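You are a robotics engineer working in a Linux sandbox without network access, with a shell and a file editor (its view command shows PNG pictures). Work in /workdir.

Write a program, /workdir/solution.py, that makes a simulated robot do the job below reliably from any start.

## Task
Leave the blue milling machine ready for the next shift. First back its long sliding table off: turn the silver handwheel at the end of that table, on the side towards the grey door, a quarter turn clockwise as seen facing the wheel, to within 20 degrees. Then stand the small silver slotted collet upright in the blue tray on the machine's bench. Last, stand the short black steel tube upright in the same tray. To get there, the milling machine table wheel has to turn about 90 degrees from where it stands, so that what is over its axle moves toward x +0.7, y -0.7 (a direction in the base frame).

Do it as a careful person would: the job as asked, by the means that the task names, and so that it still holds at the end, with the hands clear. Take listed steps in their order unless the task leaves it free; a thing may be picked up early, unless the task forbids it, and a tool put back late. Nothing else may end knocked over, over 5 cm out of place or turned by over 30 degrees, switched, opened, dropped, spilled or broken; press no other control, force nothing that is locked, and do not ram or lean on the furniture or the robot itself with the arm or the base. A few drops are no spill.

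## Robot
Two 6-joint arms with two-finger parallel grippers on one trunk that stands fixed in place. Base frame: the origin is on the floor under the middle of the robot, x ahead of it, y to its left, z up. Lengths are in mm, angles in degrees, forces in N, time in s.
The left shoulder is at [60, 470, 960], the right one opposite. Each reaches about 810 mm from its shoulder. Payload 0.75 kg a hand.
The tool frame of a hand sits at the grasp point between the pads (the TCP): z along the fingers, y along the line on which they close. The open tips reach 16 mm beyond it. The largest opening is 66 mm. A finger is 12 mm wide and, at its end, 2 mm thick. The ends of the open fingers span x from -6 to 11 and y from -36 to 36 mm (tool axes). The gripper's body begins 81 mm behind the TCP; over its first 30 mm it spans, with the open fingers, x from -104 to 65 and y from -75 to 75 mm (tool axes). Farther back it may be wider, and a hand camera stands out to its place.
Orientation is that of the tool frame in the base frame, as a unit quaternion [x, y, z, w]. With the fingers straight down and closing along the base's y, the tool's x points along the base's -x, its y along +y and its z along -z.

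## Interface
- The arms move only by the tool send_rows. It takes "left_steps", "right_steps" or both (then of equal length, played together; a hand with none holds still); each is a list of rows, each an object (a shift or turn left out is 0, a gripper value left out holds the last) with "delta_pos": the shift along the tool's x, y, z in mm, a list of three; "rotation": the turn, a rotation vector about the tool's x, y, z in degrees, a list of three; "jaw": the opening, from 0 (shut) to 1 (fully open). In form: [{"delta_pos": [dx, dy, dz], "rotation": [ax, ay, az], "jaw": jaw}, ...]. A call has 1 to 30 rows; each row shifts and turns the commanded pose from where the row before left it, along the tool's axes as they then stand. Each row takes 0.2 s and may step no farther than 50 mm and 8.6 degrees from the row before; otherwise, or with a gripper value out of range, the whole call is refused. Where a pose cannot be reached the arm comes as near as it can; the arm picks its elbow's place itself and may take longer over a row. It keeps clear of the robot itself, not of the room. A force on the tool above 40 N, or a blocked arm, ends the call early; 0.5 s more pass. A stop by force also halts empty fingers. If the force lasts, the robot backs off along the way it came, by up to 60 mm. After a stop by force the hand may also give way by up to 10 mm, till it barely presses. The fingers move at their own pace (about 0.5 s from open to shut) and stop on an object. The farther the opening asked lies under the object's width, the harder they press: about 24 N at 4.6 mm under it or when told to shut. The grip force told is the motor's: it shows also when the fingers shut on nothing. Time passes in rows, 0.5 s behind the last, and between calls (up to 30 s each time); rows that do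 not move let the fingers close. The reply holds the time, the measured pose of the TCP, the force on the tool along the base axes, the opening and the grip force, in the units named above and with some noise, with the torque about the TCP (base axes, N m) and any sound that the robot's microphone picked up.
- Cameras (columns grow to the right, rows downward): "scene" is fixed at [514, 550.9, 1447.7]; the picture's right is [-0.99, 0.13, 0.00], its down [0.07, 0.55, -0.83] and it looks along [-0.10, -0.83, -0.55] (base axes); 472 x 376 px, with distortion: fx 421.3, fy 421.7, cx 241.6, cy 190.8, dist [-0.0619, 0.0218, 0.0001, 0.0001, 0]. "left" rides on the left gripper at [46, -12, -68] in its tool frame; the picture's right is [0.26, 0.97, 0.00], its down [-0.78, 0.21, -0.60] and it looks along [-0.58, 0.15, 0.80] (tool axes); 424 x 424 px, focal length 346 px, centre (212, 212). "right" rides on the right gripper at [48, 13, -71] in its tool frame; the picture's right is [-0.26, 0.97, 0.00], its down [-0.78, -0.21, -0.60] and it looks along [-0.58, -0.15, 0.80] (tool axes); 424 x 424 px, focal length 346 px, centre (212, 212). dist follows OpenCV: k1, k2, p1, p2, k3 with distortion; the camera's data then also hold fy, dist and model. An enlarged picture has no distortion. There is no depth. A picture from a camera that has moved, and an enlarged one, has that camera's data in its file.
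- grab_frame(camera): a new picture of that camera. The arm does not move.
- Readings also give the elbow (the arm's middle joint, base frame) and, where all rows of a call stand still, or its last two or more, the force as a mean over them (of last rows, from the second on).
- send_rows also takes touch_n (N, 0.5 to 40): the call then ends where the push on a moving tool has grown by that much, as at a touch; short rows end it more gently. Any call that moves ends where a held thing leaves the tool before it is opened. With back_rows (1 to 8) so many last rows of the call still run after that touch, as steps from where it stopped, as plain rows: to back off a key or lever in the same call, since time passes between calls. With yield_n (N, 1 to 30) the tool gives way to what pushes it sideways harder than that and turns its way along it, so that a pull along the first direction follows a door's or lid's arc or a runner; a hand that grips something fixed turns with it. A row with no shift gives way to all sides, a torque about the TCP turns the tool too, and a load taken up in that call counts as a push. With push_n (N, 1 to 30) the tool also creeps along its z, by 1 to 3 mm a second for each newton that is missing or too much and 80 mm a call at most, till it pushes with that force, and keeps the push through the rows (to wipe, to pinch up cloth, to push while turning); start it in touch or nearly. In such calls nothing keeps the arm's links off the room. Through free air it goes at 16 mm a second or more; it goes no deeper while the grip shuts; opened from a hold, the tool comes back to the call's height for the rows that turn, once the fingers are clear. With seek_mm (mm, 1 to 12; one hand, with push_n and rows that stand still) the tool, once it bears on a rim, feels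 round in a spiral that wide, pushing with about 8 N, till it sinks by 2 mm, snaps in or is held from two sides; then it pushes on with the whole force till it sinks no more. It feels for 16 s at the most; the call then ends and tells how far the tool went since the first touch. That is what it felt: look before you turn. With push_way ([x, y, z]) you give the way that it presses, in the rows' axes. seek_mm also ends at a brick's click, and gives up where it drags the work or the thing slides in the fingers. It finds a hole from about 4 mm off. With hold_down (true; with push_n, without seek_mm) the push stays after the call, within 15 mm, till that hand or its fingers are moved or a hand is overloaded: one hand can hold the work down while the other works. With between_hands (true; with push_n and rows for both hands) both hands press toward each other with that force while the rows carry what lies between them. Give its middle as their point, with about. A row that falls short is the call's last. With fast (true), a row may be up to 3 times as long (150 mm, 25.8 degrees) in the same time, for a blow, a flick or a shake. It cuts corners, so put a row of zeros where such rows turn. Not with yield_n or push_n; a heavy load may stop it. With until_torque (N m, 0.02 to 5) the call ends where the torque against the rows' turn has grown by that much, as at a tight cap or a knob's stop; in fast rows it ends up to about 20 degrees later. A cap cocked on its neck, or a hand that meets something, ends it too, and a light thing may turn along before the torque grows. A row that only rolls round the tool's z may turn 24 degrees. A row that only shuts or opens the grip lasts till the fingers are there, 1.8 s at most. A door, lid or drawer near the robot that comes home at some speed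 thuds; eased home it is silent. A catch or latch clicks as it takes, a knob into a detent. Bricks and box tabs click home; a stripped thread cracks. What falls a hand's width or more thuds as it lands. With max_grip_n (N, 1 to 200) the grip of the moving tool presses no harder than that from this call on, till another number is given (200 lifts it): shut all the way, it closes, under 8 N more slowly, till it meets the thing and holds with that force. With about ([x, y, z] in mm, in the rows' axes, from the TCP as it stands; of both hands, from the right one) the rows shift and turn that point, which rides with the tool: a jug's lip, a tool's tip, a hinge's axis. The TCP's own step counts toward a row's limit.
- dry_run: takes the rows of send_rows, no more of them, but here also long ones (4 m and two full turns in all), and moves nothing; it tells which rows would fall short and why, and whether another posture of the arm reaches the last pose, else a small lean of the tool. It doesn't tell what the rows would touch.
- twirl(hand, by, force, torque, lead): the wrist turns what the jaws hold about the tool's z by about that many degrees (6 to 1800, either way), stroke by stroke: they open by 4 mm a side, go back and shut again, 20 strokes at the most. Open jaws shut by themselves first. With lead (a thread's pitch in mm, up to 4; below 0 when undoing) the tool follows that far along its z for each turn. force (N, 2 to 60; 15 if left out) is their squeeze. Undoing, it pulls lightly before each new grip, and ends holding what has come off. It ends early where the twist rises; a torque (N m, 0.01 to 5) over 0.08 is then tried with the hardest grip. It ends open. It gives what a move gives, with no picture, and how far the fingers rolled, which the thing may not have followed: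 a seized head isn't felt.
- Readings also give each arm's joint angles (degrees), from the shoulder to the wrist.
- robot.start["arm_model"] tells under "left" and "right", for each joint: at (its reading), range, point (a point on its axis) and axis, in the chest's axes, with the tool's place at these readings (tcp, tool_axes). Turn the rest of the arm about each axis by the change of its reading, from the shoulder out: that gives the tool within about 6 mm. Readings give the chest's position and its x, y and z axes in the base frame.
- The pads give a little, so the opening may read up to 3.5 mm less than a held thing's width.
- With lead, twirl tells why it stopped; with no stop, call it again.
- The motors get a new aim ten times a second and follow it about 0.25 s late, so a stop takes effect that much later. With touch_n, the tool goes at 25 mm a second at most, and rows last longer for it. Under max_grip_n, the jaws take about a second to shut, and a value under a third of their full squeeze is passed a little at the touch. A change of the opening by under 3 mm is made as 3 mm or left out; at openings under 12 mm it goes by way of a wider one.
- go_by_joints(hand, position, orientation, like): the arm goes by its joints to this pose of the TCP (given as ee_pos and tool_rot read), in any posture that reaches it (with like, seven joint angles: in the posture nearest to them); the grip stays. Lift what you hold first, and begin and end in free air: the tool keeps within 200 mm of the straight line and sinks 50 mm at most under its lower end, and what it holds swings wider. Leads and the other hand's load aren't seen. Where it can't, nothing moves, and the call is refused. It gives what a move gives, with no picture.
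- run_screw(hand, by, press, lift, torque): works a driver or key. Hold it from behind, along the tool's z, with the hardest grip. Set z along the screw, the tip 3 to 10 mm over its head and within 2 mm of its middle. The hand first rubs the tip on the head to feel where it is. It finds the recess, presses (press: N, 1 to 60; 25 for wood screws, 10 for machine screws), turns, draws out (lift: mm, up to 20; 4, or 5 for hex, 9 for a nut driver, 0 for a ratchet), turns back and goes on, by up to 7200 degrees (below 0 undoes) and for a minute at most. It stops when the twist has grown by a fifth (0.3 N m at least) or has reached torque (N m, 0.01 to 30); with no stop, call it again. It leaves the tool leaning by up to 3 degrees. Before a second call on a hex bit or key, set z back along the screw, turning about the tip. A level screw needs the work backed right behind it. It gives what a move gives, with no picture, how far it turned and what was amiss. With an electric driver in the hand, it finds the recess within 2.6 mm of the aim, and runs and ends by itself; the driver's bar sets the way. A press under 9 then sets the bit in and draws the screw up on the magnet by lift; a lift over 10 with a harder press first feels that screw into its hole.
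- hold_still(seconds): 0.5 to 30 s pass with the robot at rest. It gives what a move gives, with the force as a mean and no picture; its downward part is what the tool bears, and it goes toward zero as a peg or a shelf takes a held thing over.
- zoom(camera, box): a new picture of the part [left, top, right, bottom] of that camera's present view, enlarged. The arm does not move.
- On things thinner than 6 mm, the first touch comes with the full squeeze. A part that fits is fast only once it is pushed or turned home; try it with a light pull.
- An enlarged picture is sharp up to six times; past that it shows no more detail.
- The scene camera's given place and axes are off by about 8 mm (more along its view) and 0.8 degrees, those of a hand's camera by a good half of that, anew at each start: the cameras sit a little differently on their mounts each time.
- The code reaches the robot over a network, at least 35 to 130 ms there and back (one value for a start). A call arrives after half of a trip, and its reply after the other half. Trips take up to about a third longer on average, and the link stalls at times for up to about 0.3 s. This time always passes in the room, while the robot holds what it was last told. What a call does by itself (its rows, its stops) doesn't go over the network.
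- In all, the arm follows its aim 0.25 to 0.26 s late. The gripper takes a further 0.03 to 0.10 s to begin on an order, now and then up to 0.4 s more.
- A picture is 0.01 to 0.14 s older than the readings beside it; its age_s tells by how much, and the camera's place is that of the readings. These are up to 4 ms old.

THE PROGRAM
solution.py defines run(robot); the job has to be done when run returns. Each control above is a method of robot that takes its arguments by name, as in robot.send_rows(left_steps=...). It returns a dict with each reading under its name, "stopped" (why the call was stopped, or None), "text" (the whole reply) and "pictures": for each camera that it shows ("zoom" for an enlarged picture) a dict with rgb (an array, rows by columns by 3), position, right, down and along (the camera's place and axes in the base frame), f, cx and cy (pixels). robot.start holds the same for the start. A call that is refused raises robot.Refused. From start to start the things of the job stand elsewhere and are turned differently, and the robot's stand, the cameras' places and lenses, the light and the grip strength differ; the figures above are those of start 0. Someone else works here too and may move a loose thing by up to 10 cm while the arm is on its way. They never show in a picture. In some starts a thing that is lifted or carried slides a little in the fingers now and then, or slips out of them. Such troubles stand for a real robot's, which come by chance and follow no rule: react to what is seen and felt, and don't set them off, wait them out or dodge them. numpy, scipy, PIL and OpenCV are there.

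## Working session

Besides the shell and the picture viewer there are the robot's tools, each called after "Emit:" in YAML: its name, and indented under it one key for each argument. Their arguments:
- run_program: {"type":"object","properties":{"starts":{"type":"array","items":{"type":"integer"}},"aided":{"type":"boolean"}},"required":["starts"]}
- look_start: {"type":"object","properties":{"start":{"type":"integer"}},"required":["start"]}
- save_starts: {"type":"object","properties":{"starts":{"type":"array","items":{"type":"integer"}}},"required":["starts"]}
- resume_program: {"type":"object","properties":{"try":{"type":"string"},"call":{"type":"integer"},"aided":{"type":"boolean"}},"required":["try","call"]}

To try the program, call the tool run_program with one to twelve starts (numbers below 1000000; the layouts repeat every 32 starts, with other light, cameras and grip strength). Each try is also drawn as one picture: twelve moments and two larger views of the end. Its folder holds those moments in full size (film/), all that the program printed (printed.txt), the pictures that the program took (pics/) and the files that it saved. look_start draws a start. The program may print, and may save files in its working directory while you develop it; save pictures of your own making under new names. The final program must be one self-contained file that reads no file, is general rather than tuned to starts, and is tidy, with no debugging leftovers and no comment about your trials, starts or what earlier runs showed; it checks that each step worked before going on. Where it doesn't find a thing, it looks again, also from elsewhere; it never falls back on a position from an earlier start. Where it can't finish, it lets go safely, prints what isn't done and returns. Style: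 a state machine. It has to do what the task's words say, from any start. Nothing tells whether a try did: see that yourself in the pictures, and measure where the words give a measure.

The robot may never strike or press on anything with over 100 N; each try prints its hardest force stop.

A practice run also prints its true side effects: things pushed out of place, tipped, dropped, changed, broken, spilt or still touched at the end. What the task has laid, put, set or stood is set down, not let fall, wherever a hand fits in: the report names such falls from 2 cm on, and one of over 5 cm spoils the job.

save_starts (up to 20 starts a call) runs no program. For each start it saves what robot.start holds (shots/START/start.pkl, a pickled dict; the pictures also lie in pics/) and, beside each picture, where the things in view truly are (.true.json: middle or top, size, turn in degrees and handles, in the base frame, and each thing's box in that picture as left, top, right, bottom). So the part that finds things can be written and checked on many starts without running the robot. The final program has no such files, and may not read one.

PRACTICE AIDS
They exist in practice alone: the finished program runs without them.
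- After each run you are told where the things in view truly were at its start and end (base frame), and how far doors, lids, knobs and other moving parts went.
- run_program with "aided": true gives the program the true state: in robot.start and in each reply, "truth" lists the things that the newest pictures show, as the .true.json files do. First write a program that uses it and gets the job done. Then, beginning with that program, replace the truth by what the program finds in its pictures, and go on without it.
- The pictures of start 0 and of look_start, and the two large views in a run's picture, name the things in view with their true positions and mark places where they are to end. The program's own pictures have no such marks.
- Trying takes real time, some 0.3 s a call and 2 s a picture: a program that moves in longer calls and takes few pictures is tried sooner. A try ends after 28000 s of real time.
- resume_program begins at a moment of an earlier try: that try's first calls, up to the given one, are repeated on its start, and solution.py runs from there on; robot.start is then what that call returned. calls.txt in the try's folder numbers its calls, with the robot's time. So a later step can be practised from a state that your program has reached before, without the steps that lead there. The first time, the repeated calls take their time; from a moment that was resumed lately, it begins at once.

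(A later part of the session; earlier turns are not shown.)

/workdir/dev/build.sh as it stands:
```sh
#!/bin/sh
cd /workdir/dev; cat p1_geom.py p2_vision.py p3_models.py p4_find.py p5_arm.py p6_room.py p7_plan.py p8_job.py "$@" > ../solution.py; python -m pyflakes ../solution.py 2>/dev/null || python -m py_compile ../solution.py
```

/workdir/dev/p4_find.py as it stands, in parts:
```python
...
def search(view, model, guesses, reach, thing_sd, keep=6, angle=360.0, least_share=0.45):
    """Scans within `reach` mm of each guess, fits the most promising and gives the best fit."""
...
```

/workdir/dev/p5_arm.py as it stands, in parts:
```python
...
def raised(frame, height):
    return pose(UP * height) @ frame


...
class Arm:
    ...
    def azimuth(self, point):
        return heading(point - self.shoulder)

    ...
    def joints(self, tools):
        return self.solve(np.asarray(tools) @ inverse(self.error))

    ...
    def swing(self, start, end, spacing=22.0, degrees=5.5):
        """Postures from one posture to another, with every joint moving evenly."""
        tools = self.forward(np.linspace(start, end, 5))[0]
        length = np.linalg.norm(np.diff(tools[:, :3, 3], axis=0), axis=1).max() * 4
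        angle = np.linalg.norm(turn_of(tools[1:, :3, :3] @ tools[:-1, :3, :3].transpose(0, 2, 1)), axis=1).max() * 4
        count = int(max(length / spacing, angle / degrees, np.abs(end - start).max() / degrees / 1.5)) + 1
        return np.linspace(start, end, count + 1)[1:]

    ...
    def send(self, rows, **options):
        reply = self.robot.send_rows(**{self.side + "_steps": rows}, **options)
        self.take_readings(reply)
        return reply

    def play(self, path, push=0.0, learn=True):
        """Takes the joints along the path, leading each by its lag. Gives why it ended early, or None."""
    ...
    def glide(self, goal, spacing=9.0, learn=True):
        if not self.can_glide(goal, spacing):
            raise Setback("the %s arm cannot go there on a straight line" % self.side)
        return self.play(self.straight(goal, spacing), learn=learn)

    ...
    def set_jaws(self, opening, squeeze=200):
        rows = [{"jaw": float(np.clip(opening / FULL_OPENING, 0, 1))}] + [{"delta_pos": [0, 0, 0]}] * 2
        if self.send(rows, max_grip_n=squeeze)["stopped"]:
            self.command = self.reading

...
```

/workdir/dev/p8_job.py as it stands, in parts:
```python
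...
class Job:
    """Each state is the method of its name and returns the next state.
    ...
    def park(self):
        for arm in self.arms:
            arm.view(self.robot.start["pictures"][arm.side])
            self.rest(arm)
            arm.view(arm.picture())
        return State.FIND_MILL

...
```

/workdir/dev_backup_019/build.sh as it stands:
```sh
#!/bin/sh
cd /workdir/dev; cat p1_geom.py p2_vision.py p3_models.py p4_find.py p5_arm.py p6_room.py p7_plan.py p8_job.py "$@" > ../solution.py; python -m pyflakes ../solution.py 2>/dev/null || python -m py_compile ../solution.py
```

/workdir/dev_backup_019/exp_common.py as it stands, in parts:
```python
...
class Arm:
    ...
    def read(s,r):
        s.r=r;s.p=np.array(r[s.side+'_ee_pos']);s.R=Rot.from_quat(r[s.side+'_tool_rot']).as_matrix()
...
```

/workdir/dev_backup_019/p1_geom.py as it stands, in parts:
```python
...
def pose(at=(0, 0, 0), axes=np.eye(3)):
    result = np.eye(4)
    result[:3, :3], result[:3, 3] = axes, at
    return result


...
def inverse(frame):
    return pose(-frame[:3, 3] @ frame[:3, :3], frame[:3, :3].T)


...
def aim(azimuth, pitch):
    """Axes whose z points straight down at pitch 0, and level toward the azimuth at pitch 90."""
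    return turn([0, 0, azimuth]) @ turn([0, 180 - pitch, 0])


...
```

```bash
cd /workdir; cat > solution.py <<'EOF'
import numpy as np
from PIL import Image
def run(robot):
    def pics(tag):
        a=robot.grab_frame(camera='right')['pictures']['right']['rgb']
        r=robot.grab_frame(camera='scene'); p=r['pictures']['scene']
        d=np.array(r['right_ee_pos'])-p['position']; z=d@p['along']
        u,v=p['cx']+p['f']*(d@p['right'])/z,p['cy']+p['f']*(d@p['down'])/z
        u=min(max(u,50),420); v=min(max(v,40),330)
        b=robot.zoom(camera='scene',box=[int(u-50),int(v-40),int(u+50),int(v+40)])['pictures']['zoom']['rgb']
        b=np.array(Image.fromarray(b).resize((530,424)))
        Image.fromarray(np.hstack([a,b])).save(tag+'.png')
    pics('x0')
    for k,j in enumerate((0.4,0.6,1.0)):
        r=robot.send_rows(right_steps=[{'jaw':j},{'delta_pos':[0,0,0]},{'delta_pos':[0,0,0]}],max_grip_n=200)
        print(r['right_ee_pos'],r['right_opening'],r['right_ft_force'],r['right_grasp_force'],[t.get('now') for t in r.get('truth',[]) if 'wheel' in t['name']])
        pics('x%d'%(k+1))
EOF
```

```text
(no output)
```

Emit:
resume_program:
  try: "023_start98"
  call: 39
  aided: true

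```text
start 98: the program crashed; ended at 84 s after 2 calls; force stops 0; side effects: mill xwheel is still touched; mill xwheel does not stay where it was left; picture: runs/024_start98/film.png
truly, at the start (base frame, mm): milling machine table wheel middle [807.0, -152.0, 1046.0], turned to -0.0 degrees (shut -7200.0, open 7200.0); collet middle [381.0, -126.0, 867.0], turned 51.0 degrees; out tray top [674.0, -76.0, 854.0], turned 32.0 degrees; steel spacer middle [447.0, -103.0, 880.0], turned -137.0 degrees
truly, at the end (base frame, mm): milling machine table wheel middle [806.0, -152.0, 1052.0], turned to 89.8 degrees (shut -7200.0, open 7200.0); collet middle [381.0, -126.0, 867.0], turned 51.0 degrees; out tray top [674.0, -76.0, 854.0], turned 32.0 degrees; steel spacer middle [447.0, -103.0, 880.0], turned -137.0 degrees; dispatch tray middle [674.0, -76.0, 870.0], turned 32.0 degrees; milling machine cross wheel middle [1035.0, 129.0, 1004.0], turned to -0.0 degrees (shut -2400.0, open 4800.0); milling machine table middle [817.0, 233.0, 1056.0], slid to 0.7 (shut -60.0, open 60.0); milling machine vice jaw middle [876.0, 219.0, 1148.0], slid to 0.0 (shut -1.0, open 46.0)
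truly, parts that move: milling machine table wheel turns from -7200 (shut) to 7200 (open) degrees: -0 at the start, -0.2 to 89.9 on the way, 89.8 at the end; milling machine cross wheel turns from -2400 (shut) to 4800 (open) degrees: -0 at the start, -0 to -0 on the way, -0 at the end; milling machine table slides from -60 (shut) to 60 (open) mm: -0 at the start, -0 to 0.7 on the way, 0.7 at the end; milling machine vice jaw slides from -1 (shut) to 46 (open) mm: -0 at the start, -0 to -0 on the way, 0 at the end
Traceback (most recent call last):
  File "solution.py", line 13, in run
    pics('x0')
    ~~~~^^^^^^
  File "solution.py", line 7, in pics
    d=np.array(r['right_ee_pos'])-p['position']; z=d@p['along']
               ~^^^^^^^^^^^^^^^^
KeyError: 'right_ee_pos'
```

```bash
cd /workdir; sed -i "s/np.array(r\['right_ee_pos'\])-p\['position'\]/np.array(robot.start['right_ee_pos'])-p['position']/" solution.py; grep -n "robot.start" solution.py
```

```text
7:        d=np.array(robot.start['right_ee_pos'])-p['position']; z=d@p['along']
```

Emit:
resume_program:
  try: "023_start98"
  call: 39
  aided: true

```text
start 98: the program ran to its end; ended at 91 s after 15 calls; force stops 0; side effects: none; picture: runs/025_start98/film.png
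truly, at the start (base frame, mm): milling machine table wheel middle [807.0, -152.0, 1046.0], turned to -0.0 degrees (shut -7200.0, open 7200.0); collet middle [381.0, -126.0, 867.0], turned 51.0 degrees; out tray top [674.0, -76.0, 854.0], turned 32.0 degrees; steel spacer middle [447.0, -103.0, 880.0], turned -137.0 degrees
truly, at the end (base frame, mm): milling machine table wheel middle [806.0, -152.0, 1052.0], turned to 77.9 degrees (shut -7200.0, open 7200.0); collet middle [381.0, -126.0, 867.0], turned 51.0 degrees; out tray top [674.0, -76.0, 854.0], turned 32.0 degrees; steel spacer middle [447.0, -103.0, 880.0], turned -137.0 degrees; dispatch tray middle [674.0, -76.0, 870.0], turned 32.0 degrees; milling machine cross wheel middle [1035.0, 129.0, 1004.0], turned to -0.0 degrees (shut -2400.0, open 4800.0); milling machine table middle [817.0, 234.0, 1056.0], slid to 0.6 (shut -60.0, open 60.0); milling machine vice jaw middle [876.0, 219.0, 1148.0], slid to 0.0 (shut -1.0, open 46.0)
truly, parts that move: milling machine table wheel turns from -7200 (shut) to 7200 (open) degrees: -0 at the start, -0 to 89.8 on the way, 77.9 at the end; milling machine cross wheel turns from -2400 (shut) to 4800 (open) degrees: -0 at the start, -0 to -0 on the way, -0 at the end; milling machine table slides from -60 (shut) to 60 (open) mm: 0.7 at the start, 0.6 to 0.7 on the way, 0.6 at the end; milling machine vice jaw slides from -1 (shut) to 46 (open) mm: 0 at the start, 0 to 0 on the way, 0 at the end
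[772.1, -196.9, 1062.2] 27.0 [-8.2, -5.5, 5.0] 1.0 [78.5, -0.0]
[772.7, -196.4, 1057.4] 40.0 [0.0, -0.8, 2.9] 0.1 [77.9, -0.0]
[772.4, -196.2, 1055.1] 66.0 [-7.0, -4.5, 2.6] 0.0 [77.9, -0.0]
```

```bash
cd /workdir/runs/025_start98; python -c "
from PIL import Image
import numpy as np
a=[np.array(Image.open('x%d.png'%k)) for k in range(3)]
Image.fromarray(np.vstack(a)).save('/workdir/view/t.png')"
```

```text
(no output)
```

View /workdir/view/t.png

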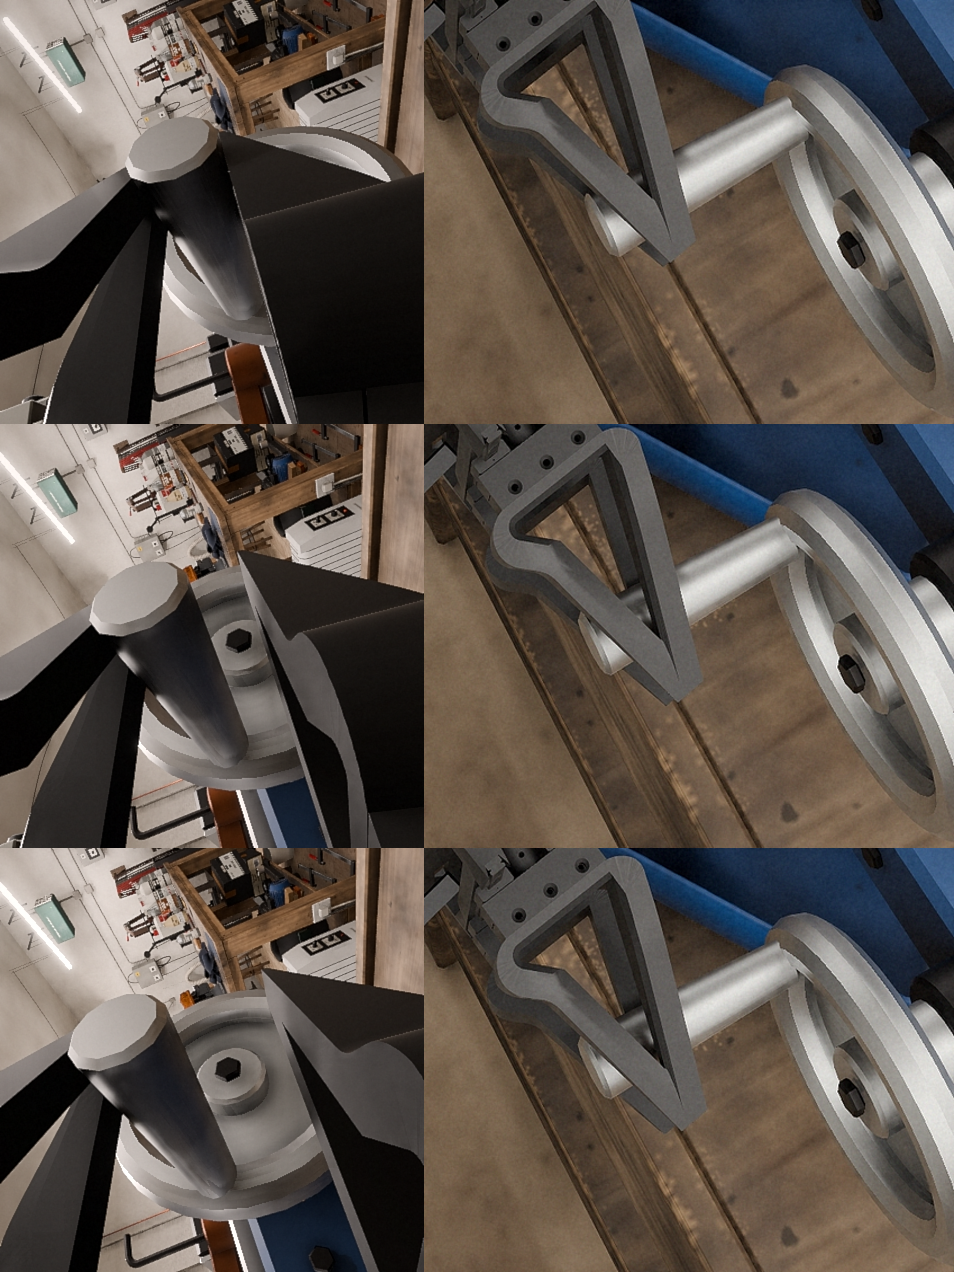

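```bash
cd /workdir/runs; cat > /workdir/tools/strokes.py <<'EOF'
import re,glob,sys,numpy as np
np.set_printoptions(suppress=True,precision=1,linewidth=200)
def vec(l,key):
    return np.array(re.search(key+r' \[([^\]]*)\]',l).group(1).split(),float)
out=[]
for d in sorted(sum([glob.glob(p) for p in sys.argv[1:]],[])):
    try: L=open(d+'/log.txt').read().split('\n')
    except: continue
    for i,l in enumerate(L):
        if l.startswith('TURN_CRANK'):
            rows=[]
            for m in L[i+1:]:
                if m.startswith('      t'): rows.append(m)
                elif not m.startswith('    '): break
            op=[float(re.search(r'F \[[^\]]*\] ([\d.]+)',r).group(1)) for r in rows]
            k=next((j for j,o in enumerate(op) if o>40),None)
            if not k: continue
            leads=np.array([vec(r,'lead') for r in rows]); at=np.array([vec(r,'at') for r in rows]); q=np.array([vec(r,' q') for r in rows])
            ext=np.abs(leads[:k,1]-leads[:k,2]*0.6).max()
            out.append((ext,'%s n=%d maxlead rise %.1f..%.1f swing %.1f  open shift %s  lead after %s q %s %s'%(d,k,leads[:k,1].min(),leads[:k,1].max(),np.abs(leads[:k,0]).max(),at[k]-at[k-1],leads[-1,:3],q[k,:3],'STOP' if any('stopped' in r for r in rows) else '')))
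for e,s in sorted(out): print('%.1f'%e,s)
EOF
python /workdir/tools/strokes.py '022*' '023*'
```

```text
0.5 023_start116 n=2 maxlead rise -0.3..0.6 swing 0.3  open shift [ 0.1 -0.6  0.4]  lead after [ 0.2  1.5 -0.5] q [-4. 74. 76.] 
0.7 023_start112 n=2 maxlead rise 0.8..1.2 swing 0.4  open shift [ 0.  -0.1  2.2]  lead after [0.3 2.3 1. ] q [26. 25. 22.] 
0.7 022_start103 n=2 maxlead rise -0.3..0.9 swing 0.6  open shift [-0.3 -0.1  0. ]  lead after [ 0.7  1.9 -0.4] q [14. 62. 61.] 
0.8 022_start102 n=2 maxlead rise -0.3..0.7 swing 0.7  open shift [ 0.1 -0.2 -0.2]  lead after [ 0.2  1.9 -0.3] q [14. 61. 60.] 
2.1 022_start104 n=4 maxlead rise 0.1..1.8 swing 0.1  open shift [ 0.5 -0.7  0.8]  lead after [0.3 1.4 0.5] q [23. 30. 25.] 
2.4 023_start112 n=5 maxlead rise 1.0..3.2 swing 0.3  open shift [0.5 0.  5.1]  lead after [-0.   2.5  0.9] q [29. 19. 20.] 
2.7 023_start116 n=5 maxlead rise 0.4..2.4 swing 0.2  open shift [-0.1 -0.1 -0.2]  lead after [ 0.2  1.4 -0.5] q [-6. 75. 77.] 
2.7 023_start114 n=5 maxlead rise 1.3..3.3 swing 0.2  open shift [ 0.1 -0.2  0. ]  lead after [0.4 2.5 0.9] q [23. 30. 26.] 
3.0 023_start117 n=5 maxlead rise 0.6..2.6 swing 0.2  open shift [-0.3 -0.1 -0.5]  lead after [ 0.5  1.5 -0.4] q [ 3. 64. 65.] 
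3.0 023_start116 n=5 maxlead rise 0.5..2.6 swing 0.8  open shift [0.  0.  0.2]  lead after [ 0.2  1.2 -0.7] q [-4. 77. 87.] 
3.0 022_start97 n=6 maxlead rise 1.1..3.3 swing 0.4  open shift [ 0.1 -1.2  8.3]  lead after [0.2 2.5 0.7] q [27. 25. 20.] 
3.0 022_start101 n=5 maxlead rise 0.8..2.9 swing 0.2  open shift [ 0.   0.4 -0.1]  lead after [ 0.3  1.7 -0.4] q [ 3. 63. 63.] 
3.1 022_start97 n=5 maxlead rise 1.4..3.5 swing 0.2  open shift [ 0.1 -0.1  0.4]  lead after [0.3 2.3 0.4] q [24. 30. 24.] 
3.1 022_start98 n=5 maxlead rise 1.5..3.7 swing 0.3  open shift [-0.4  0.9  0. ]  lead after [0.2 2.5 0.9] q [25. 28. 23.] 
3.1 022_start99 n=6 maxlead rise 0.9..3.5 swing 0.5  open shift [-0.1  0.  -0.7]  lead after [0.1 2.6 1.1] q [29. 23. 25.] 
3.1 022_start99 n=6 maxlead rise 1.1..3.3 swing 0.4  open shift [ 0.  -0.2 -0.6]  lead after [0.  2.3 0.6] q [23. 29. 25.] 
3.1 023_start110 n=4 maxlead rise 0.9..3.1 swing 0.2  open shift [0.  0.  0.1]  lead after [0.4 1.9 0.5] q [18. 49. 45.] 
3.1 023_start98 n=5 maxlead rise 1.2..3.6 swing 0.4  open shift [0.  0.3 0.5]  lead after [0.2 2.2 0.2] q [28. 24. 21.] 
3.1 022_start105 n=5 maxlead rise 0.9..3.2 swing 0.2  open shift [ 0.5 -0.5  0.7]  lead after [0.2 2.5 0.6] q [23. 32. 26.] 
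3.2 022_start100 n=5 maxlead rise 1.3..3.4 swing 0.2  open shift [ 0.4 -0.4 -0.1]  lead after [-0.   2.5  1.1] q [18. 42. 37.] 
3.3 023_start109 n=5 maxlead rise 0.7..2.9 swing 0.3  open shift [-0.2  0.7 -0.3]  lead after [ 0.4  2.  -0.2] q [13. 62. 59.] 
3.3 023_start113 n=5 maxlead rise 0.8..3.2 swing 0.3  open shift [-0.3  0.4 -0.3]  lead after [0.1 2.1 0. ] q [17. 34. 30.] 
3.3 023_start115 n=5 maxlead rise 0.5..2.8 swing 0.4  open shift [-0.5  0.2 -0.3]  lead after [ 0.1  1.6 -0. ] q [18. 50. 46.] 
3.3 022_start103 n=6 maxlead rise 0.7..3.1 swing 0.4  open shift [-0.1  0.5 -0.2]  lead after [ 0.4  2.  -0.1] q [10. 62. 60.] 
3.3 023_start118 n=5 maxlead rise 0.9..3.2 swing 0.2  open shift [0. 0. 0.]  lead after [0.4 1.9 0.6] q [18. 49. 44.] 
3.3 022_start98 n=6 maxlead rise 1.5..4.1 swing 0.4  open shift [0.4 0.2 7.9]  lead after [0.1 2.6 0.9] q [28. 23. 17.] 
3.3 023_start109 n=6 maxlead rise 0.6..3.1 swing 1.0  open shift [ 0.  -0.3  0.1]  lead after [ 0.3  1.6 -0.8] q [12. 61. 63.] 
3.3 023_start111 n=6 maxlead rise 0.5..3.1 swing 0.9  open shift [ 0.7 -0.2  1.8]  lead after [ 0.4  1.9 -0. ] q [12. 65. 69.] 
3.3 023_start112 n=6 maxlead rise 1.2..4.0 swing 0.3  open shift [ 0.1 -0.4  2.1]  lead after [0.1 2.3 0.6] q [25. 25. 18.] 
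3.3 023_start114 n=7 maxlead rise 1.5..3.8 swing 0.5  open shift [-0.1 -0.2 -0.1]  lead after [0.1 2.5 0.7] q [26. 23. 16.] 
3.4 022_start107 n=4 maxlead rise 1.0..3.1 swing 0.3  open shift [ 0.1 -0.1  0.5]  lead after [0.3 2.3 0.3] q [24. 41. 40.] 
3.4 022_start96 n=4 maxlead rise 1.8..3.3 swing 0.6  open shift [-0.5  0.  -0.3]  lead after [-0.3  2.2 -0. ] q [16. 52. 47.] 
3.4 023_start111 n=6 maxlead rise 0.8..3.1 swing 0.3  open shift [-1.6  0.1  0.2]  lead after [ 0.2  2.  -0.1] q [12. 63. 61.] 
3.5 022_start102 n=6 maxlead rise 0.7..3.1 swing 1.0  open shift [ 0.4 -0.1  0. ]  lead after [ 0.4  1.8 -0.2] q [10. 64. 66.] 
3.5 022_start105 n=7 maxlead rise 0.8..3.6 swing 0.5  open shift [-0.3 -0.4 -0.3]  lead after [0.2 2.3 0.4] q [28. 27. 28.] 
3.5 023_start115 n=6 maxlead rise 0.7..3.3 swing 0.9  open shift [-0.1  0.2 -0.1]  lead after [0.3 1.8 0.4] q [20. 48. 47.] 
3.5 022_start106 n=6 maxlead rise 0.8..3.2 swing 0.3  open shift [0.  0.  0.3]  lead after [ 0.4  1.9 -0.8] q [11. 63. 61.] 
3.5 023_start117 n=6 maxlead rise 0.5..3.1 swing 0.6  open shift [-0.1  0.3  0. ]  lead after [ 0.3  1.6 -0.3] q [ 2. 65. 68.] 
3.5 022_start102 n=6 maxlead rise 0.8..3.3 swing 0.3  open shift [ 0.1  0.1 -0.2]  lead after [ 0.3  1.8 -0.5] q [10. 61. 57.] 
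3.6 022_start101 n=6 maxlead rise 0.7..3.1 swing 0.8  open shift [ 0.7 -0.3  1.6]  lead after [ 0.3  1.7 -0.6] q [ 5. 65. 72.] 
3.7 022_start103 n=6 maxlead rise 0.4..3.3 swing 1.0  open shift [-0.2  0.2 -0.2]  lead after [-0.1  1.8 -0.6] q [12. 61. 64.] 
3.7 023_start118 n=6 maxlead rise 0.7..3.3 swing 0.9  open shift [0. 0. 0.]  lead after [0.3 2.  0.6] q [18. 48. 47.] 
3.7 022_start100 n=6 maxlead rise 1.0..3.7 swing 0.3  open shift [0.  0.5 0.1]  lead after [0.2 2.4 0.9] q [19. 42. 41.] 
3.8 023_start110 n=8 maxlead rise 0.7..3.5 swing 1.0  open shift [ 0.   0.  -0.1]  lead after [0.3 1.9 0.3] q [18. 47. 45.] 
3.8 023_start108 n=7 maxlead rise 1.0..4.0 swing 0.4  open shift [-0.1 -0.4  0.5]  lead after [0.2 2.3 0.8] q [20. 42. 41.] 
3.8 023_start108 n=6 maxlead rise 1.2..3.6 swing 0.3  open shift [0.1 0.3 0.2]  lead after [0.2 2.4 0.8] q [21. 44. 44.] 
3.9 022_start107 n=8 maxlead rise 0.7..3.8 swing 0.5  open shift [-0.2  0.5 -0.2]  lead after [0.3 2.5 0.9] q [24. 39. 36.] 
3.9 022_start106 n=7 maxlead rise 0.6..3.4 swing 0.9  open shift [-0.1  1.5  0.1]  lead after [ 0.3  1.9 -0.6] q [12. 63. 65.] 
4.0 022_start104 n=9 maxlead rise 1.3..3.6 swing 0.5  open shift [ 0.5 -1.7  1.1]  lead after [0.1 1.5 0.2] q [28. 25. 23.] STOP
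4.2 022_start96 n=7 maxlead rise 1.0..4.0 swing 0.8  open shift [0.5 0.2 0.3]  lead after [-0.2  2.4  0.2] q [18. 48. 44.] 
4.3 023_start98 n=8 maxlead rise 0.7..3.9 swing 0.3  open shift [-0.2  0.2 -0.4]  lead after [0.  1.6 0.1] q [25. 28. 25.] STOP
5.2 023_start98 n=9 maxlead rise 1.6..4.7 swing 0.6  open shift [  1.1   1.1 -24.8]  lead after [-0.1  1.9  0.2] q [24. 27. 27.] STOP
5.5 023_start113 n=11 maxlead rise 1.3..4.6 swing 0.3  open shift [0.3 0.4 1.1]  lead after [0.1 2.1 0. ] q [15. 30. 25.] STOP
```

```bash
cd /workdir/dev; cat > e6.py <<'EOF'


np.set_printoptions(suppress=True,precision=1,linewidth=220)
def run(robot):
    j=Job(robot); j.park(); a=j.arms[0]
    goal=pose((690,-165,900),aim(a.azimuth(np.array([690,-165,900.])),40))
    a.play(a.swing(a.posture,a.joints(raised(goal,100))[0])); a.set_jaws(0); a.glide(goal)
    base=a.command.copy()
    def to(dz):
        c=raised(base,dz); rows=[]
        for k in (1,2,3):
            cc=pose(a.command[:3,3]+(c[:3,3]-a.command[:3,3])/(4-k),c[:3,:3]); s=inverse(a.command)@cc; a.command=cc
            rows.append({'delta_pos':s[:3,3].tolist()})
        r=a.send(rows+[{'delta_pos':[0,0,0]}]*2)
        print(dz,'reading-command',(a.reading-a.command)[:3,3],'z',a.reading[2,3],r['right_ft_force'],r['stopped'],[l[:150] for l in r['text'].split('\n') if not l.startswith(('time','left_','right_','chest','right joints','left joints','stops so far'))])
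        return r['stopped']
    to(-10); to(40); to(0)
    for deep in (70,85,100,115):
        for dz in range(-40,-deep-1,-15):
            if to(dz): return
        to(-deep); to(-deep); to(0); to(40); to(0)
    to(100); a.set_jaws(66)
EOF
./build.sh e6.py
```

```text
(no output)
```

Emit:
run_program:
  starts: [98]
  aided: true

```text
start 98: the program ran to its end; ended at 43 s after 22 calls; force stops 1, the hardest at 40 N; side effects: none; picture: runs/026_start98/film.png
truly, at the start (base frame, mm): milling machine table wheel middle [807.0, -152.0, 1046.0], turned to -0.0 degrees (shut -7200.0, open 7200.0); collet middle [381.0, -126.0, 867.0], turned 51.0 degrees; out tray top [674.0, -76.0, 854.0], turned 32.0 degrees; steel spacer middle [447.0, -103.0, 880.0], turned -137.0 degrees
truly, at the end (base frame, mm): milling machine table wheel middle [807.0, -152.0, 1046.0], turned to -0.0 degrees (shut -7200.0, open 7200.0); collet middle [381.0, -126.0, 867.0], turned 51.0 degrees; out tray top [674.0, -76.0, 854.0], turned 32.0 degrees; steel spacer middle [447.0, -103.0, 880.0], turned -137.0 degrees; dispatch tray middle [674.0, -76.0, 870.0], turned 32.0 degrees; mill drawer unit chucks drawer middle [417.0, 90.0, 641.0], slid to 0.0 (shut 0.0, open 257.0); milling machine saddle middle [820.0, 250.0, 991.0], slid to -0.0 (shut -20.0, open 40.0)
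truly, parts that move: milling machine table wheel turns from -7200 (shut) to 7200 (open) degrees: -0 at the start, -0 to -0 on the way, -0 at the end; milling machine table slides from -60 (shut) to 60 (open) mm: -0 at the start, -0 to -0 on the way, -0 at the end; milling machine saddle slides from -20 (shut) to 40 (open) mm: -0 at the start, -0 to -0 on the way, -0 at the end; mill drawer unit chucks drawer slides from 0 (shut) to 257 (open) mm: 0 at the start, 0 to 0 on the way, 0 at the end
-10 reading-command [0.8 1.  6. ] z 897.4 [3.4, 1.7, 5.6] None []
40 reading-command [ -1.8  -0.2 -21.9] z 919.5 [-8.6, -4.8, -6.6] None []
0 reading-command [0.8 0.8 1.2] z 902.6 [7.8, 3.9, 4.7] None []
-40 reading-command [1.8 1.  7. ] z 868.4 [2.9, 1.8, 6.2] None []
-55 reading-command [ 4.3  2.6 20.6] z 867.0 [1.6, 0.9, 13.5] None []
-70 reading-command [ 7.2  4.1 35.2] z 866.6 [-9.0, -3.4, 18.2] None []
-70 reading-command [ 7.3  4.1 35.2] z 866.6 [-9.2, -3.5, 20.0] None []
-70 reading-command [ 7.4  4.2 35.1] z 866.5 [-10.5, -3.6, 19.4] None []
0 reading-command [ -2.4  -0.8 -30.5] z 870.9 [6.5, 3.7, -7.6] None []
40 reading-command [ -2.1  -0.7 -32. ] z 909.4 [-1.0, 0.2, -7.9] None []
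0 reading-command [ -0.4  -0.2 -11.4] z 890.0 [18.0, 8.0, 2.5] None []
-40 reading-command [1.3 0.7 5.9] z 867.3 [4.3, 2.6, 6.5] None []
-55 reading-command [ 4.2  2.1 20.6] z 867.0 [4.6, 2.0, 13.2] None []
-70 reading-command [ 6.8  3.5 35.3] z 866.7 [-9.8, -4.2, 19.9] None []
-85 reading-command [ 9.   6.7 50.7] z 867.1 [2.8, 2.8, 0.0] stopped in row 5 (right hand): the force on the tool passed its limit at 40 N (the readings are from after the stop); the commanded pose is now the measured one ['stopped in row 5 (right hand): the force on the tool passed its limit at 40 N (the readings are from after the stop); the commanded pose is now the me']
```

```bash
cd /workdir; cat > solution.py <<'EOF'
import numpy as np
from PIL import Image
from scipy.spatial.transform import Rotation as R
def run(robot):
    ims=[]
    def pics():
        a=robot.grab_frame(camera='right')['pictures']['right']['rgb']
        r=robot.grab_frame(camera='scene'); p=r['pictures']['scene']
        d=np.array(robot.start['right_ee_pos'])-p['position']; z=d@p['along']
        u,v=p['cx']+p['f']*(d@p['right'])/z,p['cy']+p['f']*(d@p['down'])/z
        u=min(max(u,50),420); v=min(max(v,40),330)
        b=robot.zoom(camera='scene',box=[int(u-50),int(v-40),int(u+50),int(v+40)])['pictures']['zoom']['rgb']
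        b=np.array(Image.fromarray(b).resize((530,424)))
        ims.append(np.hstack([a,b]))
    pics()
    A=R.from_quat(robot.start['right_tool_rot']).as_matrix()
    for k,d in enumerate(([0,0,20],[0,0,20],[0,0,15],-A[:,2]*30,-A[:,2]*35)):
        r=robot.send_rows(right_steps=[{'delta_pos':(A.T@np.array(d)/4).tolist()}]*4+[{'delta_pos':[0,0,0]}])
        print(np.round(d),r['right_ee_pos'],r['right_opening'],r['right_ft_force'],r['stopped'],[t.get('now') for t in r.get('truth',[]) if 'wheel' in t['name']])
        if k==2: pics()
    Image.fromarray(np.vstack(ims)).save('x.png')
EOF
```

```text
(no output)
```

Emit:
resume_program:
  try: "023_start98"
  call: 40
  aided: true

```text
start 98: the program ran to its end; ended at 95 s after 11 calls; force stops 0; side effects: none; picture: runs/027_start98/film.png
truly, at the start (base frame, mm): milling machine table wheel middle [807.0, -152.0, 1046.0], turned to -0.0 degrees (shut -7200.0, open 7200.0); collet middle [381.0, -126.0, 867.0], turned 51.0 degrees; out tray top [674.0, -76.0, 854.0], turned 32.0 degrees; steel spacer middle [447.0, -103.0, 880.0], turned -137.0 degrees
truly, at the end (base frame, mm): milling machine table wheel middle [806.0, -152.0, 1052.0], turned to 89.7 degrees (shut -7200.0, open 7200.0); collet middle [381.0, -126.0, 867.0], turned 51.0 degrees; out tray top [674.0, -76.0, 854.0], turned 32.0 degrees; steel spacer middle [447.0, -103.0, 880.0], turned -137.0 degrees; dispatch tray middle [674.0, -76.0, 870.0], turned 32.0 degrees
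truly, parts that move: milling machine table wheel turns from -7200 (shut) to 7200 (open) degrees: -0 at the start, -0 to 89.8 on the way, 89.7 at the end; milling machine cross wheel turns from -2400 (shut) to 4800 (open) degrees: -0 at the start, -0 to -0 on the way, -0 at the end; milling machine table slides from -60 (shut) to 60 (open) mm: 0.7 at the start, 0.7 to 0.7 on the way, 0.7 at the end; milling machine vice jaw slides from -1 (shut) to 46 (open) mm: 0 at the start, 0 to 0 on the way, -0 at the end
[ 0  0 20] [772.1, -196.9, 1068.5] 66.0 [-19.6, -13.0, -1.5] None [89.2, -0.0]
[ 0  0 20] [771.9, -196.4, 1090.6] 66.0 [-22.4, -13.4, -3.3] None [89.2, -0.0]
[ 0  0 15] [772.3, -197.1, 1101.5] 66.0 [-23.2, -13.9, -4.2] None [89.6, -0.0]
[-29.  -6.   7.] [748.9, -202.6, 1083.9] 66.0 [26.5, 15.9, 0.2] None [89.7]
[-33.  -6.   8.] [716.3, -209.7, 1094.6] 66.0 [21.8, 13.4, -2.1] None [89.7]
```

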